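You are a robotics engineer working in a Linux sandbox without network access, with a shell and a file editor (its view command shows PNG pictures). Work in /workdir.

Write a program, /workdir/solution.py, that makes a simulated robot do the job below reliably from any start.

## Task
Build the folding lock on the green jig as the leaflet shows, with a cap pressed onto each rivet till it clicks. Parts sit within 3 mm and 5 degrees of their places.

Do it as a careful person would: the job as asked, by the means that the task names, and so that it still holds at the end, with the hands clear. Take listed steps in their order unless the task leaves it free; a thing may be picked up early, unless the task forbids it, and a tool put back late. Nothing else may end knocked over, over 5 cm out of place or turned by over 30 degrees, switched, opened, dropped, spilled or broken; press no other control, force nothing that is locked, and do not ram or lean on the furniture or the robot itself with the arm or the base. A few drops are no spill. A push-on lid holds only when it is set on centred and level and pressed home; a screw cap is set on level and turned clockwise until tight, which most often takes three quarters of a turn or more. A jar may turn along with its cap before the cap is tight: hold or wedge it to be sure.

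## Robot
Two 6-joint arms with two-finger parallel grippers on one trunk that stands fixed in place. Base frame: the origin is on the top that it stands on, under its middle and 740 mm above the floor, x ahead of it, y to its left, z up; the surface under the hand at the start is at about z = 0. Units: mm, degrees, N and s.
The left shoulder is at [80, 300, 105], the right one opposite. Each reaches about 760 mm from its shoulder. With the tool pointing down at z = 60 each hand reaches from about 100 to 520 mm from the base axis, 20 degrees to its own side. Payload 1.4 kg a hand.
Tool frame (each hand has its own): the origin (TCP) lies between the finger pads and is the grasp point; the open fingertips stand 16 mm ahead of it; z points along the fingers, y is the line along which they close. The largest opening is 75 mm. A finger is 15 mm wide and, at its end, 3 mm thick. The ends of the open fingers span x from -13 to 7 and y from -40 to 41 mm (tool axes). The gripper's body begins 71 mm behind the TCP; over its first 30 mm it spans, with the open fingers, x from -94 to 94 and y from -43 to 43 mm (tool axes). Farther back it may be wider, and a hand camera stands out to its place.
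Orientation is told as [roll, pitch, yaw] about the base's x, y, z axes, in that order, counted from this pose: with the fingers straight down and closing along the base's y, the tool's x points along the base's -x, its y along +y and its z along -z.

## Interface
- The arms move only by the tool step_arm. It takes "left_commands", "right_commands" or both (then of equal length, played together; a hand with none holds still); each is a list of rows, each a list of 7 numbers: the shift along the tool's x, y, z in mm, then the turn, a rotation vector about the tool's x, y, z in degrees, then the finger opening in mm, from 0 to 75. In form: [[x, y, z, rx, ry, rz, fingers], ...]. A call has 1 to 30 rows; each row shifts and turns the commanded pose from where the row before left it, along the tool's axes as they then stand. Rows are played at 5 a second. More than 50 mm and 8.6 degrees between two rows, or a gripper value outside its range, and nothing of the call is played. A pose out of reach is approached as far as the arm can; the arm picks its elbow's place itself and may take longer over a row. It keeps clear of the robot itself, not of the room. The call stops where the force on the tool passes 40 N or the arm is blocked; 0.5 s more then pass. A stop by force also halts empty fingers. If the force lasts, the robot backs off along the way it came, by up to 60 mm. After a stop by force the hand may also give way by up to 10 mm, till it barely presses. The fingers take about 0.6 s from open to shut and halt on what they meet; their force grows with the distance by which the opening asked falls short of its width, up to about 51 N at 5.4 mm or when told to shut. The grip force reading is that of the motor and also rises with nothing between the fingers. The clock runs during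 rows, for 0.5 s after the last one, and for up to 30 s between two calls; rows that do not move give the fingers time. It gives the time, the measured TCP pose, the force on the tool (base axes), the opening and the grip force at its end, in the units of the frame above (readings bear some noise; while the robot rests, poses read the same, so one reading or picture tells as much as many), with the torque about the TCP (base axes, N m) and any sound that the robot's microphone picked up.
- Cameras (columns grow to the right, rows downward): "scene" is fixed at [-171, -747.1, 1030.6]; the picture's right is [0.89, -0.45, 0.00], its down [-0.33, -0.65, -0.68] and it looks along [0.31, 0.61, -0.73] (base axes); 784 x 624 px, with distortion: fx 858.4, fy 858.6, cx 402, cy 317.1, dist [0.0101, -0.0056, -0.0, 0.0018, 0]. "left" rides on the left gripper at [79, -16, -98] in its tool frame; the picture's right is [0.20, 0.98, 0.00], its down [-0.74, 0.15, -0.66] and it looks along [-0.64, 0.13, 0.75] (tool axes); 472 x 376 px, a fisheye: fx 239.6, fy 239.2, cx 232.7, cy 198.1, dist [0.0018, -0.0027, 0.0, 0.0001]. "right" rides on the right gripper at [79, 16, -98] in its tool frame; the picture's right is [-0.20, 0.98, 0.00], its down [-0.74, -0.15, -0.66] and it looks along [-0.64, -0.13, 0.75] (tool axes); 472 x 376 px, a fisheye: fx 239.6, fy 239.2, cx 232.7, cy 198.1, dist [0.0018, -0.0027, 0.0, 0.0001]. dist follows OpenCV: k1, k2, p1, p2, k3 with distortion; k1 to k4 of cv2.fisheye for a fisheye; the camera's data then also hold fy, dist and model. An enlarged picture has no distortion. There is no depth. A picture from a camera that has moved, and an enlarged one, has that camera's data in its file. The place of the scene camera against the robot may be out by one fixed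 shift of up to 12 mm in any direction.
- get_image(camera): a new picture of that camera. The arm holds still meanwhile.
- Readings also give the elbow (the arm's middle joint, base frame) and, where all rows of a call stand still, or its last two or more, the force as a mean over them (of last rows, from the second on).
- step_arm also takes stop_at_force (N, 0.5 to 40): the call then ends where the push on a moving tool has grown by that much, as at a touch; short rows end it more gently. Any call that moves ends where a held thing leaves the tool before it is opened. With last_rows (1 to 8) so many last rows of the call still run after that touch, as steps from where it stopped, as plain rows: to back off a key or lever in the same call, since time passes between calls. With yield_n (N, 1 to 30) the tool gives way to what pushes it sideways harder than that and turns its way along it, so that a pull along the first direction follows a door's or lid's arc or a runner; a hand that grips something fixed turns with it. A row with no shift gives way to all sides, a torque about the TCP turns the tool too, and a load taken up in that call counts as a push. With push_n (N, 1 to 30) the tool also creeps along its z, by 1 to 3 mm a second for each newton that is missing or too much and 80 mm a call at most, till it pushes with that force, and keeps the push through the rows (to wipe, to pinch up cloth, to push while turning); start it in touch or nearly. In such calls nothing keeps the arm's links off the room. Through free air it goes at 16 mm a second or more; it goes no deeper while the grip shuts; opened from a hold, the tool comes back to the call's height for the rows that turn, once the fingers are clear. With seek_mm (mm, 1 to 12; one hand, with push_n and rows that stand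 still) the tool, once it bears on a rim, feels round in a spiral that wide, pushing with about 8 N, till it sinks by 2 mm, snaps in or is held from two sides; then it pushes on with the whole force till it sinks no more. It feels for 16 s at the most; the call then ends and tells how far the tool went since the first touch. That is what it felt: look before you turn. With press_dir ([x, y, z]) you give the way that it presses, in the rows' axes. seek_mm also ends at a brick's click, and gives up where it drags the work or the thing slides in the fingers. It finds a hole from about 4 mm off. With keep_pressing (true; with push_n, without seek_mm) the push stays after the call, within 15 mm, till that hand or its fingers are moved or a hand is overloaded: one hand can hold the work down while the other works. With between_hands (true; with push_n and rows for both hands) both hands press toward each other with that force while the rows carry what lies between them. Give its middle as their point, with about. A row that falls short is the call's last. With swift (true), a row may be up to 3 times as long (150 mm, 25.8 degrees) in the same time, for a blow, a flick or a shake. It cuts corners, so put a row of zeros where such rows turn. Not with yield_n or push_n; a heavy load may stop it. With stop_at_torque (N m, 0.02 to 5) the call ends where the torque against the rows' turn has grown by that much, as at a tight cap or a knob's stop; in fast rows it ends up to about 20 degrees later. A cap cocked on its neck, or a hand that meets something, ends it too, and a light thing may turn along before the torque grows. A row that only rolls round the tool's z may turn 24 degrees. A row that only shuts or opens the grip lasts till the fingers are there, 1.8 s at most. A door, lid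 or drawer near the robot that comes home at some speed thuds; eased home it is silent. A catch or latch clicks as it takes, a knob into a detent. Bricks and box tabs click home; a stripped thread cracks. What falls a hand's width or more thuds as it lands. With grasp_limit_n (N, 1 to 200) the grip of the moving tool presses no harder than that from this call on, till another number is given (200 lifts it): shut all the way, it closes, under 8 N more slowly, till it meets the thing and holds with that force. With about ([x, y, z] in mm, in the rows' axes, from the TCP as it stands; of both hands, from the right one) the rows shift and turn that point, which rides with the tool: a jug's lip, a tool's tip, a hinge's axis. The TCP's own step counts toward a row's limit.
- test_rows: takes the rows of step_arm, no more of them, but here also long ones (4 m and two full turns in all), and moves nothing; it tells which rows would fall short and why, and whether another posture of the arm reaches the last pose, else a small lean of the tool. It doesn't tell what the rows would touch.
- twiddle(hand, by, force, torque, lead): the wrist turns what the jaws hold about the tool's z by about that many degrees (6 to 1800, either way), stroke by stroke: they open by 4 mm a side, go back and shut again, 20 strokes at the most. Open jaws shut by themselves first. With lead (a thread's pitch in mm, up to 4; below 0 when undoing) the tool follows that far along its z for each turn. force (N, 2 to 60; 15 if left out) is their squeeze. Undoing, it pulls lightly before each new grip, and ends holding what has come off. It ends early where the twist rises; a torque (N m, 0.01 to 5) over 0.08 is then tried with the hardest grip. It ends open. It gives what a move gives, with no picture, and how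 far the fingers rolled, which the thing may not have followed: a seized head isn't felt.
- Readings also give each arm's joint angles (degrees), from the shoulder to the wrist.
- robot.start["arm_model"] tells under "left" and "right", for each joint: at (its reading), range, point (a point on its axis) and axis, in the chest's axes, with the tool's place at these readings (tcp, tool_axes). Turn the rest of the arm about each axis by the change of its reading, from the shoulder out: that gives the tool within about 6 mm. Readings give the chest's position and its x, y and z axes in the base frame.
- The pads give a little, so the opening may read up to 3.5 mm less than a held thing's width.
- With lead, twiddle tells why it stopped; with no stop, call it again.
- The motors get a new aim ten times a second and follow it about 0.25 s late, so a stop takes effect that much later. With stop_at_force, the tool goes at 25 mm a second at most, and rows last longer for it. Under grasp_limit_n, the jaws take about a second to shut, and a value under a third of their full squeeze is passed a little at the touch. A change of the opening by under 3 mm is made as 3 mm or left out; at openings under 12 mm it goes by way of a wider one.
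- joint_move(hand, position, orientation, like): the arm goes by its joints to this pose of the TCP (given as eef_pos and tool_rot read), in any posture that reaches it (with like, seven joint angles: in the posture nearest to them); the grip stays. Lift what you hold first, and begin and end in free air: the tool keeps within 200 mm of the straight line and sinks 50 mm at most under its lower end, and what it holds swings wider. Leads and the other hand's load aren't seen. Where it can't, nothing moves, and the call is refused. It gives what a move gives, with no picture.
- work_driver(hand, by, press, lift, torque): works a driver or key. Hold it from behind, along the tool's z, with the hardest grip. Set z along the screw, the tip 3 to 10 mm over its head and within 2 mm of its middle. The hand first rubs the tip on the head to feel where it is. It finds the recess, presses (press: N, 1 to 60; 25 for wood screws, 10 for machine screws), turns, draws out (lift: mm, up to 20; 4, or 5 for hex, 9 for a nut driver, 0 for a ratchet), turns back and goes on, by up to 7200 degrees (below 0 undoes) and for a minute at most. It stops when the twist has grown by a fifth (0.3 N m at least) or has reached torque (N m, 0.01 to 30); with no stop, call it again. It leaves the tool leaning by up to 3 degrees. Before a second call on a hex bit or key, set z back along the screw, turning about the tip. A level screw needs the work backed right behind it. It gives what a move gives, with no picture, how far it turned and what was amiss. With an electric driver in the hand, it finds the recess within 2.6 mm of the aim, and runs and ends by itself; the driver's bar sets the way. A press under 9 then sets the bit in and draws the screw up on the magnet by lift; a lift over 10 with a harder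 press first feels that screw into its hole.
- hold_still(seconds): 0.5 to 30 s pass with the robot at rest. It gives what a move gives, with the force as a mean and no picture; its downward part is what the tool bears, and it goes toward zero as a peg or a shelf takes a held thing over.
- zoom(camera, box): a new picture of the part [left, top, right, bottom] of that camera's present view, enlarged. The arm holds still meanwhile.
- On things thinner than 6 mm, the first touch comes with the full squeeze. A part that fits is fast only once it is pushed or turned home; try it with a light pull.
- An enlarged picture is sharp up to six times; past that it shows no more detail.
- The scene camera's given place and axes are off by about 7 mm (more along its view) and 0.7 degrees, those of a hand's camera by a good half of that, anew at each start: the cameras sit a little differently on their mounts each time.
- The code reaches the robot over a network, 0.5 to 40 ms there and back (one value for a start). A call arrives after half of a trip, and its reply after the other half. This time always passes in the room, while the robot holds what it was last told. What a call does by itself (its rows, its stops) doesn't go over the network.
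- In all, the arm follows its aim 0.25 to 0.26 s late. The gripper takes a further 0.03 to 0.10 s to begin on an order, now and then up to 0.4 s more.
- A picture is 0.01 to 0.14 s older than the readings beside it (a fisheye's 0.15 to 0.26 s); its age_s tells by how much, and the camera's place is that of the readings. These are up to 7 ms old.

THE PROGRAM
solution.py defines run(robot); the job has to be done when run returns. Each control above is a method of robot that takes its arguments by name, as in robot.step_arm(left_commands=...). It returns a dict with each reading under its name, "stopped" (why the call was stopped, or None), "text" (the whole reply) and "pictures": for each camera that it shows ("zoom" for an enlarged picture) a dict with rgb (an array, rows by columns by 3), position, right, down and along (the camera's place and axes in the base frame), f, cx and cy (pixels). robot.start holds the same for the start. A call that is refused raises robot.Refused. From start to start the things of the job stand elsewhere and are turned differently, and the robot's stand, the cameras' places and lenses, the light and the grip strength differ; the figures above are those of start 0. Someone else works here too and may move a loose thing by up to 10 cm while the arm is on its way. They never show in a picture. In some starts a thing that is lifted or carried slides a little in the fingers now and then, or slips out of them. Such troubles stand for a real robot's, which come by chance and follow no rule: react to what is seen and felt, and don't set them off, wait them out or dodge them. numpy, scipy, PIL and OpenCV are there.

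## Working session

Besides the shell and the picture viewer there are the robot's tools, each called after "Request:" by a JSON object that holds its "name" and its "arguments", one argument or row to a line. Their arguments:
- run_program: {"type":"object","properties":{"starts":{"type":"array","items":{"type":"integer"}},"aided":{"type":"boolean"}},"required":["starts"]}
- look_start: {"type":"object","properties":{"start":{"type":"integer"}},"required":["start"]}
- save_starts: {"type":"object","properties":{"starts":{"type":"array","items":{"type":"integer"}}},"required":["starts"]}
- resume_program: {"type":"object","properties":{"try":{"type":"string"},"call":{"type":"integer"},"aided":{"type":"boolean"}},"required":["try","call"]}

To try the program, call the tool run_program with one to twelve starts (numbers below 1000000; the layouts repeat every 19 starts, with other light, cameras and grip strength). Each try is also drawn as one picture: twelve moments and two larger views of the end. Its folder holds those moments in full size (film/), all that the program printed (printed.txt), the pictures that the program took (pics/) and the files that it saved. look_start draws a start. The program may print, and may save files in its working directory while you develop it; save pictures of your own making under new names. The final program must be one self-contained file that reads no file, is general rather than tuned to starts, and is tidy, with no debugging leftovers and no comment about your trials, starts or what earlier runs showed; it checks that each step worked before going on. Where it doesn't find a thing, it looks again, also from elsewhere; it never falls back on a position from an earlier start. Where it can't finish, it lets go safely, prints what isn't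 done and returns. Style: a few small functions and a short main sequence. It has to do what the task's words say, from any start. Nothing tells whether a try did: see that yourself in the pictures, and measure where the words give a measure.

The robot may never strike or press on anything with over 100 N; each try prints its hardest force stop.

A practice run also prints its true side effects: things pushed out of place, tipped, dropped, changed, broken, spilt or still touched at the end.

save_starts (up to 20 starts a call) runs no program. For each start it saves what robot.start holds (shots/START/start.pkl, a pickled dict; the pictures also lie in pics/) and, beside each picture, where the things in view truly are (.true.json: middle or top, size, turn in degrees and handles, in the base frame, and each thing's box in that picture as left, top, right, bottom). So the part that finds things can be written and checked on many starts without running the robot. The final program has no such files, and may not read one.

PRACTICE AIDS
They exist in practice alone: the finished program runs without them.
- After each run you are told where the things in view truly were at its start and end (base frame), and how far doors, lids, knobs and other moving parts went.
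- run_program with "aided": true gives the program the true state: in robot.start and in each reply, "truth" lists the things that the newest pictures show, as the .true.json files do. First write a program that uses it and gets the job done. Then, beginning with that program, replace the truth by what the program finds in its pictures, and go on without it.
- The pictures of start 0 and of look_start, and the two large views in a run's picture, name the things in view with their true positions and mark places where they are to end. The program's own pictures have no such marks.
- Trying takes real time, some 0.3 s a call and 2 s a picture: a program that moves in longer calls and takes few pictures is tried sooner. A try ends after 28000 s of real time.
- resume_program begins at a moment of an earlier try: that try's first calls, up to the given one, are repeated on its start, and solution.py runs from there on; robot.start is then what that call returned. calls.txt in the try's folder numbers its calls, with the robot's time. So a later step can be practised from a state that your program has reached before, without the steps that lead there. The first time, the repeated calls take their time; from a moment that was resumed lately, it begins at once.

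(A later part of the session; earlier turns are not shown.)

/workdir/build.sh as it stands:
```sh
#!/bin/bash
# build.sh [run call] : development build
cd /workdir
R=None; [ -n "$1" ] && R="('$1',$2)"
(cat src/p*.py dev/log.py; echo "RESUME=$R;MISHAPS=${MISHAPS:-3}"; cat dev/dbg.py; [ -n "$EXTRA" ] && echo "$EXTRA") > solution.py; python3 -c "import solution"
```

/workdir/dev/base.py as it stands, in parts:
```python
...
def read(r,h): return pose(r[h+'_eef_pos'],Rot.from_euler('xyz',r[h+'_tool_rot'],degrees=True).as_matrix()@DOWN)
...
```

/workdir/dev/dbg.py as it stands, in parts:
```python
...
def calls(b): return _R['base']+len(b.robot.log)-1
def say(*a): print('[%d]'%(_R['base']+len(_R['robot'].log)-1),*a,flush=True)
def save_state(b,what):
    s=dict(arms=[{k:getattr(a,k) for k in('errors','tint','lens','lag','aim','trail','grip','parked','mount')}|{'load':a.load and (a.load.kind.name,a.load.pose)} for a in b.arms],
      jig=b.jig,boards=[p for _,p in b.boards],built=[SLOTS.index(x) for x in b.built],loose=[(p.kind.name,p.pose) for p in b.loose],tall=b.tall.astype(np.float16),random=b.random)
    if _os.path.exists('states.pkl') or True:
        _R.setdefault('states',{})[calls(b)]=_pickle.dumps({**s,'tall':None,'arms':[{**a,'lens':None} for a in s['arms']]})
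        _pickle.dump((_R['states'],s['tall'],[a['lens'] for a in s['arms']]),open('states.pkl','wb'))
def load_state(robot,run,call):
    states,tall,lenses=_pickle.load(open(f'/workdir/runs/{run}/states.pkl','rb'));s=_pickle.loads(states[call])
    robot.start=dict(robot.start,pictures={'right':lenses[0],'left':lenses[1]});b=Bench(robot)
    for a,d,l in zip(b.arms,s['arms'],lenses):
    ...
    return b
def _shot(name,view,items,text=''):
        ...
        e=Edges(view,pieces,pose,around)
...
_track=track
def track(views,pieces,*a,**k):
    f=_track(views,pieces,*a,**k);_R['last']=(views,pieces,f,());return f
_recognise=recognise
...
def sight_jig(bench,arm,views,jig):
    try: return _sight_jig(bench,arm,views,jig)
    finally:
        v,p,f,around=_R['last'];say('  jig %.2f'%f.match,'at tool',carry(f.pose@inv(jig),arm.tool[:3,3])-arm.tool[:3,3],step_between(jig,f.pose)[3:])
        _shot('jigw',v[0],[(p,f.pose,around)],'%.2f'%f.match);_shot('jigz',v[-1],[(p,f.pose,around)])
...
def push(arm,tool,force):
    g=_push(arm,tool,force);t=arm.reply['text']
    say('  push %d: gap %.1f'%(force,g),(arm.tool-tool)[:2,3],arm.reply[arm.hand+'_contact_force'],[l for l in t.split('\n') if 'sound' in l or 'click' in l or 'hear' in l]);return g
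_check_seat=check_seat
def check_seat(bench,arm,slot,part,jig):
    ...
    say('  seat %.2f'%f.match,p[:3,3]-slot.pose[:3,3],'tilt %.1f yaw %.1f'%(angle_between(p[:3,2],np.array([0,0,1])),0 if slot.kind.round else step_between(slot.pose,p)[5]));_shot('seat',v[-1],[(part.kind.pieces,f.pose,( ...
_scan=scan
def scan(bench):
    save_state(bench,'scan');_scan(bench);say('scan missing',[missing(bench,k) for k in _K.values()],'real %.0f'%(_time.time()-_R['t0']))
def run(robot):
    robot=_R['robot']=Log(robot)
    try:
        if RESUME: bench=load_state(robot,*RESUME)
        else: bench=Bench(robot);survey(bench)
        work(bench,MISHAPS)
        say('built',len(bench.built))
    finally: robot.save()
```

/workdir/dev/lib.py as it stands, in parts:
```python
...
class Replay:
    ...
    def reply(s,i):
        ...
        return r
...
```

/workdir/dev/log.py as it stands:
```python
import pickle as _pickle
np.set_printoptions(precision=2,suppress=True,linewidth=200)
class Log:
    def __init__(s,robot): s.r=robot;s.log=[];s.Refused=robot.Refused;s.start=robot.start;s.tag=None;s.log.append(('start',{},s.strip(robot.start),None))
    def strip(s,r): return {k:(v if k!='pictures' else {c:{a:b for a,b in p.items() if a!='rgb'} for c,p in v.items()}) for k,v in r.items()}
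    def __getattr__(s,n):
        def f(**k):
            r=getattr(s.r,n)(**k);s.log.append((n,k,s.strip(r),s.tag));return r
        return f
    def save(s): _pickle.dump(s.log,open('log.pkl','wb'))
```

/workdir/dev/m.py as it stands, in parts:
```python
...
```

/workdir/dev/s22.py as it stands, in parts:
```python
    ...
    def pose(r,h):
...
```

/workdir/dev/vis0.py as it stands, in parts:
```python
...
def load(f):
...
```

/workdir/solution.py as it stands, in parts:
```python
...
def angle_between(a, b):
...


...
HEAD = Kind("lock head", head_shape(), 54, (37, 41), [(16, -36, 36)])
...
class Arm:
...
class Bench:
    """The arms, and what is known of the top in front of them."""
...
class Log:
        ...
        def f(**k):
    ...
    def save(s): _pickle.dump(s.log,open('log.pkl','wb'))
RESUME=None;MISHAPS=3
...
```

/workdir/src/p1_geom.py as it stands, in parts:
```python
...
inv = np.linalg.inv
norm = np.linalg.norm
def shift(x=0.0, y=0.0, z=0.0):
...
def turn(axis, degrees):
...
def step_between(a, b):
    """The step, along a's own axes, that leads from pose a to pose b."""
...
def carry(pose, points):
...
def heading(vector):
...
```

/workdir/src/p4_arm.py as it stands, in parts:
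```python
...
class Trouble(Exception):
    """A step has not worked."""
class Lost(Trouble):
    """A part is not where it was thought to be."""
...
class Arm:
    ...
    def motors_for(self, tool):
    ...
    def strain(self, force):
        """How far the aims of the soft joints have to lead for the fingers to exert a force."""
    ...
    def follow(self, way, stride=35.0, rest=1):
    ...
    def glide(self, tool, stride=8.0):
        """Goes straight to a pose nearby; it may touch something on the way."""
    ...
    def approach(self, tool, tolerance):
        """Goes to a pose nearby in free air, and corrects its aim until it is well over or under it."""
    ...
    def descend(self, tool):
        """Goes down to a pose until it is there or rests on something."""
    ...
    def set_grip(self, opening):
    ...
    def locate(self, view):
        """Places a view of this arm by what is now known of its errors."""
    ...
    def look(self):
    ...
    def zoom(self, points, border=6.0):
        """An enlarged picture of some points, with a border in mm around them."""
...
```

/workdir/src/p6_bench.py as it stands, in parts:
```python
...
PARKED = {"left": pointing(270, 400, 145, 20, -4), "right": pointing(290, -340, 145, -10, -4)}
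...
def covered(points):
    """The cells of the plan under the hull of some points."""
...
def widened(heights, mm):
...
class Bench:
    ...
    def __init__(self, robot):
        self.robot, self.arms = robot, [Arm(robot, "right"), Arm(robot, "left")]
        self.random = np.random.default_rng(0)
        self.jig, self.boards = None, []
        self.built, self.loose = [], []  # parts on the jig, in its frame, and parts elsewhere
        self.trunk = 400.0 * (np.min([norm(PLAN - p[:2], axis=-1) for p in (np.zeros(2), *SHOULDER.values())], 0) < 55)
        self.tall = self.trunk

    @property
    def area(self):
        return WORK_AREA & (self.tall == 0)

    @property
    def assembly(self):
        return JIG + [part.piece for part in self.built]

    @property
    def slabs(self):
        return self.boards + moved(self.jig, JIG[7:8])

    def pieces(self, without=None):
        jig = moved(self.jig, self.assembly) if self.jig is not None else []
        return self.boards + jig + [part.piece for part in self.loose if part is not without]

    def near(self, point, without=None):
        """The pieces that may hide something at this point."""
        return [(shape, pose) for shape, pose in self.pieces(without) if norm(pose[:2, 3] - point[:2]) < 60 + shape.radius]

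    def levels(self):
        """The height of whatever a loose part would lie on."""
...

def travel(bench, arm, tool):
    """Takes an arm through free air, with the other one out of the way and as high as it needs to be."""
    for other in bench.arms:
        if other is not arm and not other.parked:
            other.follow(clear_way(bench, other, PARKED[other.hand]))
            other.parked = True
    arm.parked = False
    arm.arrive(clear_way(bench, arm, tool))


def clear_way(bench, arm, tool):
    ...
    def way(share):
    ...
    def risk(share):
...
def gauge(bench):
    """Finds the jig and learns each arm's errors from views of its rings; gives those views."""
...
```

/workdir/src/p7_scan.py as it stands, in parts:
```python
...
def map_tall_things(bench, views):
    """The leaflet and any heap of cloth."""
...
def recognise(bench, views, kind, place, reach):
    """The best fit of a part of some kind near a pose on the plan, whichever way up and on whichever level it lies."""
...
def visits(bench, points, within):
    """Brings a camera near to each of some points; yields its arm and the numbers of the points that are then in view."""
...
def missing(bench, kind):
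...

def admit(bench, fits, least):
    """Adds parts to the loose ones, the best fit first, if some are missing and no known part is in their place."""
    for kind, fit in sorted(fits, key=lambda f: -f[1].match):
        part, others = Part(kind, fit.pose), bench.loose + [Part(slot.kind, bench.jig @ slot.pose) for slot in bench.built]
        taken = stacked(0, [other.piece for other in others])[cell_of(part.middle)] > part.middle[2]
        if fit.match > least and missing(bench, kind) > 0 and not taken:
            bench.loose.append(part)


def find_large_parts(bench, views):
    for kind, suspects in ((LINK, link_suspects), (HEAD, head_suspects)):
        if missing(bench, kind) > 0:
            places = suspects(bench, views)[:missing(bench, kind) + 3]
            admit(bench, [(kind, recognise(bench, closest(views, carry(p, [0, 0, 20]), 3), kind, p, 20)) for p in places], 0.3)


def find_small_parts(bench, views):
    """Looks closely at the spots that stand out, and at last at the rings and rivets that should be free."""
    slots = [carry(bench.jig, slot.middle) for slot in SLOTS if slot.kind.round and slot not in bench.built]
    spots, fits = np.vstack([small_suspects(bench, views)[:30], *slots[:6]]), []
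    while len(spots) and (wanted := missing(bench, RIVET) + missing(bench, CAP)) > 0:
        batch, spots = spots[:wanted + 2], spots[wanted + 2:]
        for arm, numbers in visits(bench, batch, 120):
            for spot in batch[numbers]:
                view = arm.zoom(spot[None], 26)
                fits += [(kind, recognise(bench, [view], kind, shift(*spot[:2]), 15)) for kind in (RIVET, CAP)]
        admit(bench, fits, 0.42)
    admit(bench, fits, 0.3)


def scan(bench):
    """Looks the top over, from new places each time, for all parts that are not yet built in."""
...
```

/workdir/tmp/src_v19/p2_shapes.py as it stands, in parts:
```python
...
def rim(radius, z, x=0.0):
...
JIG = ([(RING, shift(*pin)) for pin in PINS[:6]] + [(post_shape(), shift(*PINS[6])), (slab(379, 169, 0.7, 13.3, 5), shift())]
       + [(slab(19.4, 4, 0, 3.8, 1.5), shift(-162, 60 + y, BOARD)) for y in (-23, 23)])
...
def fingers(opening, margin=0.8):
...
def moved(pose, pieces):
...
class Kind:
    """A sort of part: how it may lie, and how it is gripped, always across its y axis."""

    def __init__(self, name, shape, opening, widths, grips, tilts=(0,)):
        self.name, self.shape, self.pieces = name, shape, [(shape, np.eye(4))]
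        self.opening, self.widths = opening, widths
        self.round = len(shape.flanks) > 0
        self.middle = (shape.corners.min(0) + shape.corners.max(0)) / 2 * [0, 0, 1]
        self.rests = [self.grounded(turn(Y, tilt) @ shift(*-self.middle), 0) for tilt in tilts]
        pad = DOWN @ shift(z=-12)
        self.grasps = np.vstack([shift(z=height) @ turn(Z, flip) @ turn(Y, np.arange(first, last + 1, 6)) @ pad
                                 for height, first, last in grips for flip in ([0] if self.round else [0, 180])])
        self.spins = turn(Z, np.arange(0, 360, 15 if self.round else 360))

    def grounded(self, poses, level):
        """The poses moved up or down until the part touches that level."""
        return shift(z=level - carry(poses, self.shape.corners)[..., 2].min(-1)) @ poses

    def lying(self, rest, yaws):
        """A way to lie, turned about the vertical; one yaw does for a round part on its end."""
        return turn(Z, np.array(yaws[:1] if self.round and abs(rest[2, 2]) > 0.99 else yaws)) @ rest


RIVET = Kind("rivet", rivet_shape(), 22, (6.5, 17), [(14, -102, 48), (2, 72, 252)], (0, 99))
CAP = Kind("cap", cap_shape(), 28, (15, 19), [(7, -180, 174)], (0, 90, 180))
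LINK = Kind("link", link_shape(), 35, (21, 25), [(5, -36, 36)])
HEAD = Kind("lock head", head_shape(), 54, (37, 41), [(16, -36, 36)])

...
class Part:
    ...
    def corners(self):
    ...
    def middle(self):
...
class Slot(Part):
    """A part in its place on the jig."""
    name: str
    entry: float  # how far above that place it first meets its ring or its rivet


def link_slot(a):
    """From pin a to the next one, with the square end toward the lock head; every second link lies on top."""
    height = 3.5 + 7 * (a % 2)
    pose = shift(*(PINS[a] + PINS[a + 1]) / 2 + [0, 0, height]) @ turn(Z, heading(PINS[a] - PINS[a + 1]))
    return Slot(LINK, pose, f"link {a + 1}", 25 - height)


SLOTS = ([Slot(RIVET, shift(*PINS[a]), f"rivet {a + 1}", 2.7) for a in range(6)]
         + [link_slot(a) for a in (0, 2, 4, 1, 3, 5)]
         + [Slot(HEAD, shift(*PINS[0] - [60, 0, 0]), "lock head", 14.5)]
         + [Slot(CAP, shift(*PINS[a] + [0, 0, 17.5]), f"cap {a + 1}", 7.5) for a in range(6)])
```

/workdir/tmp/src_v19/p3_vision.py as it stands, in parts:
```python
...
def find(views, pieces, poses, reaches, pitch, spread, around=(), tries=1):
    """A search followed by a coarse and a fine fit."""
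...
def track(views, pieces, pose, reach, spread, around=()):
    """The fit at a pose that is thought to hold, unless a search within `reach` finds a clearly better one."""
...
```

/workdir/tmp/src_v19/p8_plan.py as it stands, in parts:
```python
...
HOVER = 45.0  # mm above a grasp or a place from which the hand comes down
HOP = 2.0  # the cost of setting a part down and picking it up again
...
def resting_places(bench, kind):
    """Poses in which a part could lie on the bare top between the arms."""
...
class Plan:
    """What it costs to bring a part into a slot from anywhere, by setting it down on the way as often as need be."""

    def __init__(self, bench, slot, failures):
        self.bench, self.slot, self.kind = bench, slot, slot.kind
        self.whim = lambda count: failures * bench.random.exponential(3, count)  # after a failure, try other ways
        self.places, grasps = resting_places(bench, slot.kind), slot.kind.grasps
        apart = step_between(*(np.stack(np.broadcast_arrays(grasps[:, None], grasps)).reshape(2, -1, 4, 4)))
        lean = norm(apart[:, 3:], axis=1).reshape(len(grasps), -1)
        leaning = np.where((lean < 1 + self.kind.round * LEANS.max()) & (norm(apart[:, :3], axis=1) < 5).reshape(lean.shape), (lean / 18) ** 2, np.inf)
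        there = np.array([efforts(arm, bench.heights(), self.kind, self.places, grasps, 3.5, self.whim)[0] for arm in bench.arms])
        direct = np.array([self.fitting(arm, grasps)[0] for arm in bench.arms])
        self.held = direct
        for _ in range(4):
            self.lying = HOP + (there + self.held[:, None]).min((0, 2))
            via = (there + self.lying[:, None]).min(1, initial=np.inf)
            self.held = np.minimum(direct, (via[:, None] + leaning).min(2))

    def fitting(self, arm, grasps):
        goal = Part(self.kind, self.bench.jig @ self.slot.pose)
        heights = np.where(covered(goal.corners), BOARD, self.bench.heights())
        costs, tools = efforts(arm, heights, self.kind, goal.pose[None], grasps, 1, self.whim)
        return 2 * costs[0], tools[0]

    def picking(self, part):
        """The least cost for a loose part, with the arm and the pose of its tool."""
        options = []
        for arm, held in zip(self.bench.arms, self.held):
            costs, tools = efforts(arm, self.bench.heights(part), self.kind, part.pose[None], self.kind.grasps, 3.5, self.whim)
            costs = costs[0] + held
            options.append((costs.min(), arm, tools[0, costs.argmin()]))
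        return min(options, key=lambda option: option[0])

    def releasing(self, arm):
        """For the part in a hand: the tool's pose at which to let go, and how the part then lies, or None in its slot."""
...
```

```bash
cd /workdir; python3 - <<'E'
def sub(f,a,b):
    s=open(f).read();assert s.count(a)==1,(f,a,s.count(a));open(f,'w').write(s.replace(a,b))
s='src/p7_scan.py'
sub(s,'''def admit(bench, fits, least):''','''def admit(bench, fits, margin=0.0):''')
sub(s,'fit.match > least and','fit.match > kind.least_match + margin and')
sub(s,'''[:missing(bench, kind) + 3]''','''[:missing(bench, kind) + 6]''')
sub(s,'for p in places], 0.3)','for p in places])')
sub(s,'admit(bench, fits, 0.42)','admit(bench, fits, 0.13)')
sub(s,'admit(bench, fits, 0.3)','admit(bench, fits)')
k='src/p2_shapes.py'
sub(k,'''        self.middle = (''','''        self.least_match = 0.29 if self.round else 0.42
        self.middle = (''')
p='src/p8_plan.py'
sub(p,'''    """What it costs to bring a part into a slot from anywhere, by setting it down on the way as often as need be."""

    def __init__(self, bench, slot, failures):
        self.bench, self.slot, self.kind = bench, slot, slot.kind
        self.whim = lambda count: failures * bench.random.exponential(3, count)  # after a failure, try other ways
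        self.places, grasps = resting_places(bench, slot.kind), slot.kind.grasps
''','''    """What it costs to bring a part into a slot, set down on the way as often as need be; with no slot, to put it aside."""

    def __init__(self, bench, kind, slot=None):
        self.bench, self.kind, self.slot = bench, kind, slot
        self.whim = lambda count: bench.failures * bench.random.exponential(3, count)  # after a failure, try other ways
        self.places, grasps = resting_places(bench, kind), kind.grasps
''')
sub(p,'''            self.lying = HOP + (there + self.held[:, None]).min((0, 2))
''','''            self.lying = HOP + (there + self.held[:, None]).min((0, 2)) if slot else np.zeros(len(self.places))
''')
sub(p,'''    def fitting(self, arm, grasps):
''','''    def fitting(self, arm, grasps):
        """For each grasp: the cost of putting the part straight into the slot, and the tool's pose."""
        if not self.slot:
            return np.full(len(grasps), np.inf), grasps
''')
sub(p,'goal.pose[None], grasps, 1, self.whim)','goal.pose[None], grasps, 3, self.whim)')
sub(p,'''            costs = costs[0] + held
''','''            costs = costs[0] + held + self.kind.risks
''')
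sub(k,'''        self.grasps = np.vstack([shift(z=height) @ turn(Z, flip) @ turn(Y, np.arange(first, last + 1, 6)) @ pad
                                 for height, first, last in grips for flip in ([0] if self.round else [0, 180])])
''','''        ways = [(shift(z=height) @ turn(Z, flip) @ turn(Y, pitch) @ pad, risk) for height, first, last, risk in grips
                for flip in ([0] if self.round else [0, 180]) for pitch in range(first, last + 1, 6)]
        self.grasps, self.risks = map(np.array, zip(*ways))
''')
sub(k,'[(14, -102, 48), (2, 72, 252)]','[(14, -102, 48, 0), (2, 72, 252, 4)]')
sub(k,'[(7, -180, 174)]','[(7, -180, 174, 0)]')
sub(k,'[(5, -36, 36)]','[(5, -36, 36, 0)]')
sub(k,'[(16, -36, 36)]','[(16, -48, 48, 0)]')
sub(k,'''"""A sort of part: how it may lie, and how it is gripped, always across its y axis."""''','''"""A sort of part. It is gripped across its y axis; each of `grips` is a height, a range of pitches and a risk."""''')
sub(p,'''self.lying = HOP + (there + self.held[:, None]).min((0, 2))''','''self.lying = HOP + (there + self.held[:, None] + kind.risks).min((0, 2))''')
b='src/p6_bench.py'
sub(b,'''        self.random = np.random.default_rng(0)
''','''        self.random, self.failures = np.random.default_rng(0), 0
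''')
sub(b,'''    def pieces(self, without=None):''','''    @property
    def holder(self):
        return next((arm for arm in self.arms if arm.load), None)

    @property
    def open_slots(self):
        return [slot for slot in SLOTS if slot not in self.built]

    def pieces(self, without=None):''')
sub(b,'''    def near(self, point, without=None):
        """The pieces that may hide something at this point."""
        return [(shape, pose) for shape, pose in self.pieces(without) if norm(pose[:2, 3] - point[:2]) < 60 + shape.radius]

''','')
sub(b,'''def travel(bench, arm, tool):
    """Takes an arm through free air, with the other one out of the way and as high as it needs to be."""
    for other in bench.arms:
        if other is not arm and not other.parked:
            other.follow(clear_way(bench, other, PARKED[other.hand]))
            other.parked = True
''','''def park(bench, arm):
    if not arm.parked:
        arm.follow(clear_way(bench, arm, PARKED[arm.hand]))
        arm.parked = True


def travel(bench, arm, tool):
    """Takes an arm through free air, with the other one out of the way and as high as it needs to be."""
    park(bench, next(other for other in bench.arms if other is not arm))
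''')
sub(s,'for slot in SLOTS if slot.kind.round and slot not in bench.built]','for slot in bench.open_slots if slot.kind.round]')
E
grep -n "near(" src/*.py; cat > src/p9_work.py <<'E'
# ---------------------------------------------------------------- handling the parts

def differs(a, b, mm, degrees):
    step = step_between(a, b)
    return norm(step[:3]) > mm or norm(step[3:]) > degrees


def examine(bench, arm, part):
    """Takes a close look at how a loose part lies."""
    place = shift(*part.middle[:2]) @ turn(Z, heading(part.pose[:3, 1]) - 90)
    fit = recognise(bench, [arm.zoom(part.corners, 14)], part.kind, place, 12)
    if fit.match < part.kind.least_match:
        raise Lost(f"a {part.kind.name} is no longer where it was")
    part.pose = fit.pose


def check_grip(arm):
    low, high = arm.load.kind.widths
    if not low < arm.opening < high:
        name, arm.load = arm.load.kind.name, None
        raise Lost(f"the {name} is not between the fingers")


def squared(hold):
    """Between flat pads a part lies centred, and square to the line along which they close."""
    pitch = np.degrees(np.arctan2(hold[0, 2], hold[2, 2]))
    return shift(hold[0, 3], 0, hold[2, 3]) @ turn(Y, pitch) @ turn(Z, 180 * (hold[1, 1] < 0))


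def measure_hold(arm, view):
    """Finds how the part sits in the fingers."""
    check_grip(arm)
    view = copy(view)
    view.pose, view.solids = arm.camera, fingers(view.opening)
    arm.load.pose = track([view], arm.load.kind.pieces, squared(arm.load.pose), [7, 0, 7, 0, 18, 0], [1.5, 0.4, 1.5, 0.3, 2, 0.5]).pose


def look_at_load(arm):
    measure_hold(arm, arm.zoom(carry(arm.tool, arm.load.corners), 9))


def pick(bench, arm, part, tool):
    """Picks a part up, unless it turns out to lie differently."""
    arm.grip, before = 75.0, copy(part)
    travel(bench, arm, shift(z=HOVER) @ tool)
    examine(bench, arm, part)
    if differs(before.pose, part.pose, 7, 7):
        return
    arm.set_grip(part.kind.opening)
    tool = shift(*part.middle) @ turn(Z, heading((part.pose @ inv(before.pose))[:3, 0])) @ shift(*-before.middle) @ tool
    arm.approach(shift(z=part.corners[:, 2].max() + 18 - tool[2, 3]) @ tool, 1.0)
    arm.descend(shift(z=-1.3) @ tool)
    arm.set_grip(0)
    bench.loose.remove(part)
    arm.load, arm.clicked = Part(part.kind, squared(inv(arm.tool) @ part.pose)), False
    check_grip(arm)
    arm.glide(shift(z=HOVER) @ tool, 15)
    look_at_load(arm)


def let_go(arm):
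    """Opens the fingers and lifts them."""
    tool, opening, arm.load = arm.tool, arm.load.kind.opening, None
    arm.set_grip(opening)
    arm.glide(shift(z=HOVER) @ tool, 15)


def set_down(bench, arm, tool, place):
    """Sets the part on the bare top, unless it has slid in the fingers on the way."""
    before = arm.load.pose
    travel(bench, arm, shift(z=HOVER) @ tool)
    look_at_load(arm)
    if differs(before, arm.load.pose, 2.5, 5):
        return
    tool = shift(z=max(0, -carry(tool, arm.load.corners)[:, 2].min())) @ tool
    arm.approach(shift(z=8) @ tool, 1.5)
    arm.descend(tool)
    bench.loose.append(Part(arm.load.kind, place))
    let_go(arm)


# ---------------------------------------------------------------- building a part in

def sight_jig(bench, arm, views, jig):
    """Where the jig is from this arm's present pose; it is searched for unless `jig` comes from a sighting just before."""
    marks = JIG + [slot.piece for slot in bench.built if slot.kind.round]
    cover = moved(jig, [slot.piece for slot in bench.built if not slot.kind.round])
    cover += moved(arm.tool, [arm.load.piece]) if arm.load else []
    reaches = np.multiply([4.5, 4.5, 3, 0, 0, 0], jig is bench.jig)
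    fit = find(views, marks, [jig], reaches, 1.5, [1.5, 1.5, 1.5, 0.4, 0.4, 0.4], cover)
    if fit.match < 0.3:
        raise Lost("the jig is no longer where it was")
    return fit.pose


def sight_slot(bench, arm, slot, jig):
    """Measures the hold and the jig's pose in the same pictures."""
    views = [arm.look(), arm.zoom(np.vstack([carry(arm.tool, arm.load.corners), carry(jig, slot.corners)]), 10)]
    measure_hold(arm, views[1])
    return sight_jig(bench, arm, views, jig)


def sits(bench, arm, slot, jig):
    """Whether a close look shows a built part in its slot."""
    views = [arm.look(), arm.zoom(carry(jig, slot.corners), 10)]
    jig = sight_jig(bench, arm, views, jig)
    around = moved(jig, JIG + [other.piece for other in bench.built if other is not slot])
    fit = track(views[1:], slot.kind.pieces, jig @ slot.pose, [4, 4, 0, 0, 0, 0], [1.5, 1.5, 1, 2, 2, 1], around)
    return fit.match > 0.3 and not differs(jig @ slot.pose, fit.pose, 3, 5)


def push(arm, tool, force):
    """Presses down at a pose with some force; gives by how much the tool stays above it."""
    arm.follow([arm.motors_for(tool) + arm.trail + arm.strain([0, 0, -force])], 8)
    return arm.tool[2, 3] - tool[2, 3]


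def press_till_click(arm, tool, forces):
    for force in forces:
        if not arm.clicked:
            with suppress(Trouble):
                push(arm, tool, force)
    arm.glide(tool)


def press_with_fingertips(arm, cap, tool):
    """For a cap that is too stiff to be pressed home while it is gripped."""
    arm.set_grip(0)
    tip = carry(tool, [np.clip(-40 * tool[2, 0], -4, 4), 0, 15])
    tool = shift(*carry(cap, [0, 0, 14]) - tip) @ tool
    arm.approach(shift(z=5) @ tool, 0.8)
    press_till_click(arm, tool, (8, 16, 24, 30, 36, 40))
    arm.glide(shift(z=HOVER) @ tool, 15)
    arm.set_grip(CAP.opening)


def insert(arm, slot, tool):
    """Lowers the part onto its place; whether it has gone down all the way."""
    arm.glide(tool, 4)
    return push(arm, tool, 3) < min(3.5, slot.entry / 2) or arm.clicked


def finish(bench, arm, slot, tool, jig):
    """Presses a cap home, lets go, and checks that the part sits."""
    press_till_click(arm, tool, (10, 15, 20, 25) if slot.kind is CAP else ())
    bench.built.append(slot)
    let_go(arm)
    if not arm.clicked and not sits(bench, arm, slot, jig):
        bench.built.remove(slot)
        raise Lost(f"{slot.name} does not sit in its place")
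    if slot.kind is CAP and not arm.clicked:
        press_with_fingertips(arm, jig @ slot.pose, tool)
        if not arm.clicked:
            print(f"Not done: {slot.name} is on its rivet but was not heard to click.")


def build_in(bench, arm, slot, tool):
    """Lines the part up over its ring or rivet and lowers it, a little to the side each time it has caught on the rim."""
    goal = inv(bench.jig) @ tool @ arm.load.pose
    goal[:3, 3] = slot.pose[:3, 3]
    travel(bench, arm, shift(z=HOVER) @ tool)
    jig, misses = bench.jig, 0
    for _ in range(14):
        jig = sight_slot(bench, arm, slot, jig)
        aside = carry(turn(Z, 137 * misses), [0.9 * (misses > 1), 0, 0])
        tool = shift(*aside) @ jig @ goal @ inv(arm.load.pose)
        above = shift(z=slot.entry + 3) @ tool
        astray = carry(above, arm.load.corners) - carry(arm.tool, arm.load.corners)
        if norm(astray * [1, 1, 0.3], axis=1).max() < 1.6:
            if insert(arm, slot, tool):
                return finish(bench, arm, slot, tool, jig)
            misses += 1
            arm.glide(shift(z=6) @ above)
        arm.approach(above, 0.6)
    raise Lost(f"{slot.name} does not go in")


# ---------------------------------------------------------------- the job

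def deliver(bench, plan, parts):
    """Brings the part in a hand, or else the handiest of some parts, to the plan's goal; whether any was within reach."""
    for _ in range(14):
        if arm := bench.holder:
            tool, place = plan.releasing(arm)
            if place is None:
                build_in(bench, arm, plan.slot, tool)
                return True
            set_down(bench, arm, tool, place)
            if not arm.load and not plan.slot:
                return True
            parts = bench.loose[-1:]
        else:
            cost, arm, tool, part = min(((*plan.picking(part), part) for part in parts), key=lambda o: o[0], default=[np.inf] * 4)
            if np.isinf(cost):
                return False
            pick(bench, arm, part, tool)
    raise Trouble(f"no {plan.kind.name} came nearer to its place")


def near(bench, corners, mm):
    """The loose parts within so many mm of some corners, seen from above."""
    zone = widened(covered(corners), mm) > 0
    return [part for part in bench.loose if (covered(part.corners) & zone).any()]


def fill(bench, slot):
    """Puts a part into a slot; what lies in the way of that is put aside first."""
    if not bench.holder:
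        for part in near(bench, carry(bench.jig, slot.corners), 10):
            deliver(bench, Plan(bench, part.kind), [part])
    parts = [part for part in bench.loose if part.kind is slot.kind]
    if deliver(bench, Plan(bench, slot.kind, slot), parts):
        return
    neighbours = [other for part in bench.loose if part.kind is slot.kind for other in near(bench, part.corners, 25) if other is not part]
    if not any(deliver(bench, Plan(bench, other.kind), [other]) for other in neighbours):
        raise Lost(f"there is no {slot.kind.name} within reach")


def inspect(bench):
    """Looks at the built parts; one that is out of its slot counts as loose again, as does what was laid over it."""
    caps = [slot for slot in bench.built if slot.kind is CAP]
    slots = [slot for slot in bench.built if slot.kind is not RIVET or not any(slot.meets(cap) for cap in caps)]
    points = [carry(bench.jig, slot.middle) for slot in slots]
    faulty = [slots[n] for arm, numbers in visits(bench, np.array(points), 110) for n in numbers
              if not sits(bench, arm, slots[n], bench.jig)] if slots else []
    for slot in sorted(bench.built, key=SLOTS.index):
        if not caps and (slot in faulty or any(slot.meets(lower) for lower in bench.open_slots if SLOTS.index(lower) < SLOTS.index(slot))):
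            bench.built.remove(slot)
    return faulty


def back_off(bench):
    """Lifts the working hand after a mishap."""
    for arm in bench.arms:
        if not arm.parked:
            if not arm.load:
                arm.set_grip(max(arm.grip, min(75, arm.opening + 12)))
            arm.glide(shift(z=max(0, 75 - arm.tool[2, 3])) @ arm.tool)
            if arm.load:
                check_grip(arm)


def empty_hands(bench):
    if bench.holder:
        deliver(bench, Plan(bench, bench.holder.load.kind), [])


def survey(bench):
    views = gauge(bench)
    map_tall_things(bench, [view.arm.locate(view) for view in views])


def work(bench, mishaps=15):
    lost, shaken = not bench.loose, False
    while bench.open_slots and mishaps > 0 and bench.failures < 6:
        try:
            if shaken:
                back_off(bench)
            if lost:
                empty_hands(bench)
                inspect(bench)
                scan(bench)
            lost = shaken = False
            fill(bench, bench.open_slots[0])
            bench.failures = 0
        except Trouble as trouble:
            print("Trouble:", trouble)
            mishaps, bench.failures = mishaps - 1, bench.failures + 1
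            lost, shaken = lost or isinstance(trouble, Lost), True


def withdraw(bench):
    """Sets down what is still held and takes both hands away."""
    for step in (back_off, empty_hands):
        with suppress(Trouble):
            step(bench)
    for arm in bench.arms:
        with suppress(Trouble):
            park(bench, arm)


E
python3 - <<'E'
def sub(f,a,b):
    s=open(f).read();assert s.count(a)==1,(f,a,s.count(a));open(f,'w').write(s.replace(a,b))
sub('/workdir/src/p2_shapes.py','''its ring or its rivet
''','''its ring or its rivet
    pins: tuple

    def meets(self, other):
        return bool(set(self.pins) & set(other.pins))
''')
k='/workdir/src/p2_shapes.py'
sub(k,'25 - height)','25 - height, (a, a + 1))')
sub(k,'", 2.7) for','", 2.7, (a,)) for')
sub(k,'14.5)]','14.5, (0,))]')
sub(k,'", 7.5) for','", 7.5, (a,)) for')
E
```

```text
src/p3_vision.py:82:    def linear(self, pose):
src/p3_vision.py:95:        pixels, normals, jacobian, lengths = (a[::every] for a in (*self.linear(pose), self.lengths))
src/p3_vision.py:103:        pixels, normals, jacobian = self.linear(pose)
```

```bash
cd /workdir; python3 - <<'E'
def sub(f,a,b):
    s=open(f).read();assert s.count(a)==1,(f,a,s.count(a));open(f,'w').write(s.replace(a,b))
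w='src/p9_work.py'
s=open(w).read();i=s.index('def inspect');j=s.index('def back_off')
s=s[:i]+'''def inspect(bench):
    """Looks at the built parts and gives those out of place. Unless a cap holds them, they and what is on them are loose again."""
    fast = [slot for slot in bench.built if any(slot.meets(cap) for cap in bench.built if cap.kind is CAP)]
    slots, faulty = [slot for slot in bench.built if not (slot.kind is RIVET and slot in fast)], []
    if slots:
        for arm, numbers in visits(bench, carry(bench.jig, [slot.middle for slot in slots]), 110):
            faulty += [slots[n] for n in numbers if not sits(bench, arm, slots[n], bench.jig)]
    for n, slot in enumerate(SLOTS):
        bared = any(slot.meets(lower) and lower not in bench.built for lower in SLOTS[:n])
        if slot in bench.built and slot not in fast and (slot in faulty or bared):
            bench.built.remove(slot)
    return faulty


'''+s[j:]
open(w,'w').write(s)
d='dev/dbg.py'
s=open(d).read()
s=s.replace("def say(*a): print('[%d]'%(_R['base']+len(_R['robot'].log)-1),*a,flush=True)","""_print=print
def say(*a):
    with open('dbg.txt','a') as f: _print('[%d]'%(_R['base']+len(_R['robot'].log)-1),*a,file=f)
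def print(*a): say(*a);_print('[%d]'%(_R['base']+len(_R['robot'].log)-1),*a,flush=True)""")
i=s.index('_check_seat=check_seat');j=s.index('_scan=scan')
s=s[:i]+'''_sits=sits
def sits(bench,arm,slot,jig):
    ok=_sits(bench,arm,slot,jig);v,p,f,around=_R['last'];d=step_between(_R['jig']@slot.pose,f.pose)
    say('  seat',slot.name,'OK' if ok else 'BAD','%.2f %.0f'%(f.match,f.length),d);_shot('seat',v[-1],[(p,f.pose,around)],'%.2f %s'%(f.match,ok));return ok
_descend=Arm.descend
def descend(self,tool):
    n=len(self.robot.log);_descend(self,tool);say('  descend x%d'%(len(self.robot.log)-n),(self.tool-tool)[:3,3])
Arm.descend=descend
_fingertips=press_with_fingertips
def press_with_fingertips(*a): say('  fingertips');_fingertips(*a)
_admit=admit
def admit(bench,fits,margin=0):
    n=len(bench.loose);_admit(bench,fits,margin)
    for p in bench.loose[n:]: say('  admit',p.kind.name,p.middle,'tilt %.0f'%angle_between(p.pose[:3,2],np.array([0,0,1])),'%.2f'%[f for k,f in fits if f.pose is p.pose][0].match)
def verdict(robot):
    T={}
    for c in('scene',):
        t=robot.get_image(camera=c).get('truth')
        if not t: return
    J=[x for x in t if 'jig' in x['name']][0];W=shift(*J['centre'][:2])@turn(Z,J['yaw']);bad=[]
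    for s in SLOTS:
        c=carry(W,s.middle+(s.pose[:3,0]*16.4 if s.kind is HEAD else 0));key={'rivet':'steel','cap':'cap','link':'black','lock head':'head'}[s.kind.name]
        m=min([x for x in t if key in x['name']],key=lambda x:norm(x['centre']-c),default=None)
        if m is None or norm(m['centre']-c)>3.2 or m['tilt']>4: bad.append((s.name,m and (np.round(m['centre']-c).tolist(),m['tilt'])))
    print('VERDICT','ok' if not bad else bad[:4],len(bad))
'''+s[j:]
s=s.replace("f=_track(views,pieces,*a,**k);_R['last']=(views,pieces,f,());return f","f=_track(views,pieces,*a,**k);_R['last']=(views,pieces,f,a[3] if len(a)>3 else ());return f")
s=s.replace("v,p,f,around=_R['last'];say('  jig %.2f'%f.match,","v,p,f,around=_R['last'];_R['jig']=f.pose;say('  jig %.2f %.0f'%(f.match,f.length),")
s=s.replace("[l for l in t.split('\\n') if 'sound' in l or 'click' in l or 'hear' in l]","arm.reply.get('heard',''),'w%.1f'%arm.opening")
s=s.replace("boards=[p for _,p in b.boards],","failures=b.failures,boards=[p for _,p in b.boards],")
s=s.replace("'parked','mount')","'parked','mount','clicked')")
s=s[:s.index('def run(robot)')]+'''def run(robot):
    robot=_R['robot']=Log(robot)
    try:
        if RESUME: bench=load_state(robot,*RESUME)
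        else: bench=Bench(robot);survey(bench)
        work(bench,MISHAPS)
        if not bench.open_slots: print('faulty',[s.name for s in inspect(bench)])
        withdraw(bench)
        print('built',len(bench.built),'t %.0f real %.0f'%(bench.arms[0].reply['t'],_time.time()-_R['t0']));verdict(robot)
    finally: robot.save()
'''
open(d,'w').write(s)
E
./build.sh 019_start38 445; python3 -m pyflakes solution.py 2>/dev/null | head; grep -n "BUILD.*lock head\|pick.*lock head" runs/019_start38/printed.txt
```

```text
164:[433] pick right lock head [ 439.58 -184.91   22.67] tilt 2 ypr [ 90. -17.  -1.]
168:[445] BUILD right lock head ypr [ -1. -18.   0.] t=685 real 711
```

Request:
{"name": "resume_program", "arguments": {
  "try": "019_start38",
  "call": 445,
  "aided": true
}}

```text
start 38: the program ran to its end; ended at 984 s after 232 calls; force stops 0; side effects: none; picture: runs/020_start38/film.png
truly, at the start (base frame, mm): green link jig middle [252.0, 102.0, 19.0], turned 179.0 degrees; steel rivet middle [412.0, -115.0, 22.0], turned 50.0 degrees; steel rivet middle [300.0, -179.0, 22.0], turned 56.0 degrees; steel rivet middle [277.0, -274.0, 22.0], turned -165.0 degrees; steel rivet middle [316.0, -296.0, 22.0], turned -161.0 degrees; steel rivet middle [274.0, -98.0, 14.0], turned 56.0 degrees; steel rivet middle [240.0, -230.0, 22.0], turned 109.0 degrees; black link middle [205.0, 435.0, 21.0], turned -90.0 degrees; black link middle [253.0, 435.0, 21.0], turned -90.0 degrees; black link middle [301.0, 435.0, 21.0], turned -90.0 degrees; black link middle [349.0, 435.0, 21.0], turned -90.0 degrees; black link middle [397.0, 435.0, 21.0], turned -90.0 degrees; black link middle [445.0, 435.0, 21.0], turned -90.0 degrees; orange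 lock head middle [437.0, -205.0, 24.0], turned -90.0 degrees; orange rivet cap middle [386.0, -186.0, 15.0], turned -14.0 degrees; orange rivet cap middle [221.0, -119.0, 15.0], turned 22.0 degrees
truly, at the end (base frame, mm): green link jig middle [252.0, 102.0, 19.0], turned 179.0 degrees; black link middle [224.0, 103.0, 22.0], turned 107.0 degrees; black link middle [144.0, 105.0, 22.0], turned 107.0 degrees; black link middle [304.0, 101.0, 22.0], turned 107.0 degrees; black link middle [104.0, 105.0, 29.0], turned -109.0 degrees; black link middle [184.0, 103.0, 29.0], turned -110.0 degrees; black link middle [264.0, 102.0, 29.0], turned -110.0 degrees; orange lock head middle [367.0, 39.0, 29.0], turned 179.0 degrees; orange rivet cap middle [243.0, 42.0, 39.0], turned 28.0 degrees; orange rivet cap middle [323.0, 40.0, 39.0], turned -168.0 degrees; orange rivet cap middle [163.0, 44.0, 39.0], turned 22.0 degrees; orange rivet cap middle [286.0, 161.0, 39.0], turned 178.0 degrees; orange rivet cap middle [125.0, 165.0, 39.0], turned -94.0 degrees; orange rivet cap middle [205.0, 163.0, 39.0], turned 123.0 degrees; link board middle [325.0, 435.0, 9.0], turned -90.0 degrees; green t-shirt middle [263.0, -497.0, 41.0], its own corners (two of the hem, then the upper outer ends) [[394.0, -498.0, 3.0], [247.0, -521.0, 2.0], [359.0, -392.0, 1.0], [348.0, -564.0, 1.0]], the middle of its top edge [132.0, -471.0, 8.0], 13% lying open
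[603] Trouble: stopped in row 18 (right hand): the arm was blocked (arm near the robot's body); the commanded pose is now the measured one
[673] faulty ['link 4', 'link 1']
[676] built 19 t 938 real 1006
[677] VERDICT [('rivet 1', ([-198.0, 124.0, 1.0], 0)), ('rivet 2', ([-160.0, 4.0, 1.0], 0)), ('rivet 3', ([-118.0, 123.0, 1.0], 0)), ('rivet 4', ([-80.0, 2.0, 1.0], 0))] 5
```

```bash
cd /workdir; cut -c1-120 runs/020_start38/dbg.txt | grep -v "hold\|approach" | head -150; python3 dev/m.py 020_start38 600 680 seat 4 380
```

```text
[445] BUILD right lock head ypr [ -1. -18.   0.] t=685 real 513
[448]   jig 0.73 645 at tool [ 0.71 -0.31 -1.4 ] [-0.13  0.36  0.04]
[454]   jig 0.72 490 at tool [0.09 0.27 0.4 ] [-0.08  0.01  0.06]
[456]   push 3: gap 0.8 [-1.04  0.47] [0.8, 2.3, 0.3]  w39.8
[461]   jig 0.71 733 at tool [-0.7   0.55 -0.31] [ 0.19 -0.33 -0.18]
[461]   seat lock head OK 0.76 434 [-0.37 -0.18  1.11  0.6   0.42  0.35]
[461] pick left cap [ 222.5  -114.75   14.95] tilt 1 ypr [42.  6.  1.]
[464]   examine 0.90 [ 1.55  0.   -0.37 -0.28 -0.81 -3.38]
[471]   descend x2 [ 0.41 -0.37  0.76]
[474] BUILD left cap 1 ypr [-151.    7.   -0.] t=725 real 566
[478]   jig 0.54 1467 at tool [ 0.53 -0.44 -0.72] [-0.05  0.13 -0.23]
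[484]   jig 0.53 1000 at tool [ 0.58  0.42 -0.18] [ 0.31 -0.09  0.07]
[486]   push 3: gap -0.1 [-1.3  -0.82] [1.0, -1.1, 3.0]  w16.7
[487]   push 10: gap -1.5 [-1.76 -1.08] [0.8, -1.2, 10.3]  w16.7
[488]   push 15: gap -3.0 [-2.44 -1.19] [-0.1, 1.6, 13.2] snap w16.7
[491] pick left cap [ 351.34 -123.57   14.23] tilt 1 ypr [-171.   19.   -1.]
[493]   examine 0.86 [ 1.51 -0.51  0.14 -1.08  1.    0.47]
[500]   descend x2 [ 0.23 -0.34  0.46]
[503] BUILD left cap 2 ypr [-136.   20.   -0.] t=764 real 644
[506]   jig 0.57 1530 at tool [ 0.77 -0.98 -1.83] [0.12 0.15 0.04]
[512]   jig 0.58 1267 at tool [-0.06 -0.07  0.35] [-0.06 -0.03  0.06]
[514]   push 3: gap 1.8 [-0.05  0.24] [-0.1, 0.5, 4.2]  w16.2
[515]   push 10: gap 0.7 [-0.83 -0.17] [1.3, -0.6, 10.3]  w16.2
[516]   push 15: gap -0.6 [-1.44 -0.42] [-0.3, 0.0, 14.5] snap w16.2
[519] pick right cap [ 388.06 -182.01   14.15] tilt 0 ypr [-88.   6.  -0.]
[522]   examine 0.90 [ 1.07 -0.8   0.35 -1.03 -0.35 -0.44]
[526]   descend x2 [ 0.58  0.62 -0.54]
[529] BUILD right cap 3 ypr [-46.   8.  -0.] t=803 real 707
[532]   jig 0.65 1160 at tool [ 1.02  0.37 -1.19] [ 0.06 -0.08 -0.02]
[536]   jig 0.63 824 at tool [ 0.56 -0.33  0.59] [-0.04 -0.09 -0.15]
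[538]   push 3: gap -0.4 [-0.37 -1.23] [-0.6, -1.1, 3.4]  w16.7
[539]   push 10: gap -1.6 [ 0.17 -1.47] [2.1, 1.7, 11.5]  w16.7
[540]   push 15: gap -2.8 [ 0.16 -2.31] [-0.7, 0.1, 14.3] snap w16.7
[543] pick right cap [ 416.95 -285.24   13.62] tilt 1 ypr [-91.  17.  -0.]
[545]   examine 0.93 [ 0.97 -0.14  0.9  -0.03 -0.36  1.49]
[550]   descend x2 [-0.31 -0.77  0.64]
[553] BUILD right cap 4 ypr [-46.  18.   0.] t=835 real 767
[556]   jig 0.53 1541 at tool [ 2.34 -0.32 -1.32] [-0.24 -0.42 -0.42]
[562]   jig 0.55 1346 at tool [-0.85  0.22  0.29] [-0.19  0.09  0.17]
[568]   jig 0.55 1368 at tool [-0.61  0.08  0.33] [-0.    0.09  0.  ]
[570]   push 3: gap 0.1 [ 0.86 -1.43] [-0.9, -0.8, 2.3]  w16.5
[571]   push 10: gap -1.9 [ 0.24 -1.35] [0.0, -1.6, 9.6]  w16.5
[572]   push 15: gap -3.6 [ 0.17 -2.05] [-0.3, -0.3, 13.9] snap w16.5
[575] pick right cap [ 346.72 -249.46   13.49] tilt 1 ypr [-90.   6.   1.]
[577]   examine 0.91 [ 1.47 -1.02  0.9  -0.55  0.28 -0.98]
[584]   descend x2 [ 0.88  0.39 -0.17]
[587] BUILD right cap 5 ypr [-31.   7.   0.] t=879 real 842
[590]   jig 0.60 1317 at tool [ 0.73  0.15 -0.9 ] [ 0.03 -0.03 -0.01]
[594]   jig 0.58 930 at tool [0.17 0.29 0.85] [ 0.2   0.11 -0.16]
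[596]   push 3: gap -0.9 [ 0.6  -0.85] [-0.3, -0.9, 2.5]  w16.5
[597]   push 10: gap -2.1 [ 0.92 -1.45] [0.2, 1.2, 9.1]  w16.5
[598]   push 15: gap -3.2 [ 1.22 -1.54] [-1.5, -1.4, 13.0] snap w16.5
[601] pick right cap [ 198.8  -267.8    13.53] tilt 1 ypr [-105.   17.   -0.]
[603] Trouble: stopped in row 18 (right hand): the arm was blocked (arm near the robot's body); the commanded pose is no
[605] pick right cap [ 198.8  -267.8    13.53] tilt 1 ypr [105.  18.   1.]
[608]   examine 0.93 [ 0.04 -1.84  0.78  0.83 -0.33  0.24]
[611]   descend x1 [-0.11 -0.03  0.01]
[614] down right [180. -20.   0.] tilt 0 ypr [-30.  13.   0.]
[618]   descend x1 [ 0.19  0.64 -0.19]
[620] pick left cap [180.  -20.    6.3] tilt 0 ypr [-0. -0.  0.]
[623]   examine 0.87 [ 0.47 -0.32 -0.96  0.33 -0.43 -3.26]
[628]   descend x2 [-0.14 -0.06 -0.11]
[631] BUILD left cap 6 ypr [29. -0.  0.] t=952 real 937
[634]   jig 0.56 1874 at tool [-0.05 -0.09 -0.17] [-0.05  0.03 -0.12]
[638]   jig 0.51 1236 at tool [ 0.19 -0.5   0.47] [-0.28 -0.16 -0.05]
[640]   push 3: gap -0.8 [0.55 0.83] [-0.3, 0.1, 3.1]  w16.7
[641]   push 10: gap -1.3 [1.02 1.22] [-0.5, 0.0, 9.1]  w16.7
[642]   push 15: gap -2.6 [1.66 1.17] [0.8, -1.0, 10.8] snap w16.7
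[648]   jig 0.65 1439 at tool [ 0.25 -0.4  -0.06] [-0.6  -0.19  0.3 ]
[648]   seat link 3 OK 0.88 300 [-0.12 -0.32  0.39 -1.74  0.01  0.05]
[650]   jig 0.67 1897 at tool [-0.72 -0.19  0.48] [-0.48  0.34  0.1 ]
[650]   seat link 5 OK 0.89 274 [ 0.71 -0.98 -1.95 -3.24  0.96  0.43]
[652]   jig 0.63 1204 at tool [0.41 0.51 0.06] [ 0.   -0.3   0.22]
[652]   seat link 2 OK 0.71 376 [ 0.83 -0.18  0.25  1.11  0.13 -0.33]
[654]   jig 0.64 1377 at tool [ 0.24 -0.27 -0.11] [-0.54 -0.27  0.17]
[654]   seat link 4 BAD 0.82 404 [ 0.98 -0.12 -2.9  -0.87 -0.4   0.04]
[656]   jig 0.66 1560 at tool [-0.66 -0.28  0.25] [-0.51  0.28  0.06]
[656]   seat link 6 OK 0.88 504 [ 0.05 -0.13  0.38 -2.43  0.11  0.41]
[658]   jig 0.62 1115 at tool [ 0.41  0.47 -0.07] [-0.05 -0.28  0.2 ]
[658]   seat cap 3 OK 0.77 66 [-0.02 -0.05 -0.25  0.3   0.65  0.02]
[660]   jig 0.66 1135 at tool [-0.39 -0.54  0.14] [-0.6  -0.    0.12]
[660]   seat cap 4 OK 0.94 58 [-0.11 -0.18 -0.73  0.07  0.07  0.01]
[662]   jig 0.59 1076 at tool [-0.01 -1.06 -0.78] [-0.88 -0.07  0.13]
[662]   seat cap 5 OK 0.91 81 [-0.27 -0.63  0.03  1.12 -0.01  0.02]
[664]   jig 0.67 1201 at tool [-0.24  0.02  0.33] [-0.22 -0.13 -0.01]
[664]   seat cap 6 OK 0.93 61 [ 0.17 -0.26 -0.66 -0.31 -0.13  0.  ]
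[667]   jig 0.66 1333 at tool [ 0.11 -0.56  0.31] [-0.58  0.16 -0.03]
[667]   seat link 1 BAD 0.65 321 [-0.    0.29 -0.37  5.05  0.45 -0.17]
[669]   jig 0.65 1162 at tool [ 0.1  -1.68  0.2 ] [-0.99  0.09  0.04]
[669]   seat lock head OK 0.69 459 [ 0.36  0.26 -0.1   1.02 -1.78 -0.71]
[671]   jig 0.64 1019 at tool [-0.27 -1.64  0.26] [-1.01  0.26  0.04]
[671]   seat cap 1 OK 0.93 62 [-0.06 -0.68 -0.07  0.47 -0.14  0.  ]
[673]   jig 0.69 1127 at tool [ 0.91 -0.2   0.43] [-0.37 -0.14  0.05]
[673]   seat cap 2 OK 0.94 58 [ 0.14 -0.2  -1.19 -0.08  0.35  0.  ]
[673] faulty ['link 4', 'link 1']
[676] built 19 t 938 real 1006
[677] VERDICT [('rivet 1', ([-198.0, 124.0, 1.0], 0)), ('rivet 2', ([-160.0, 4.0, 1.0], 0)), ('rivet 3', ([-118.0, 123.0
13
```

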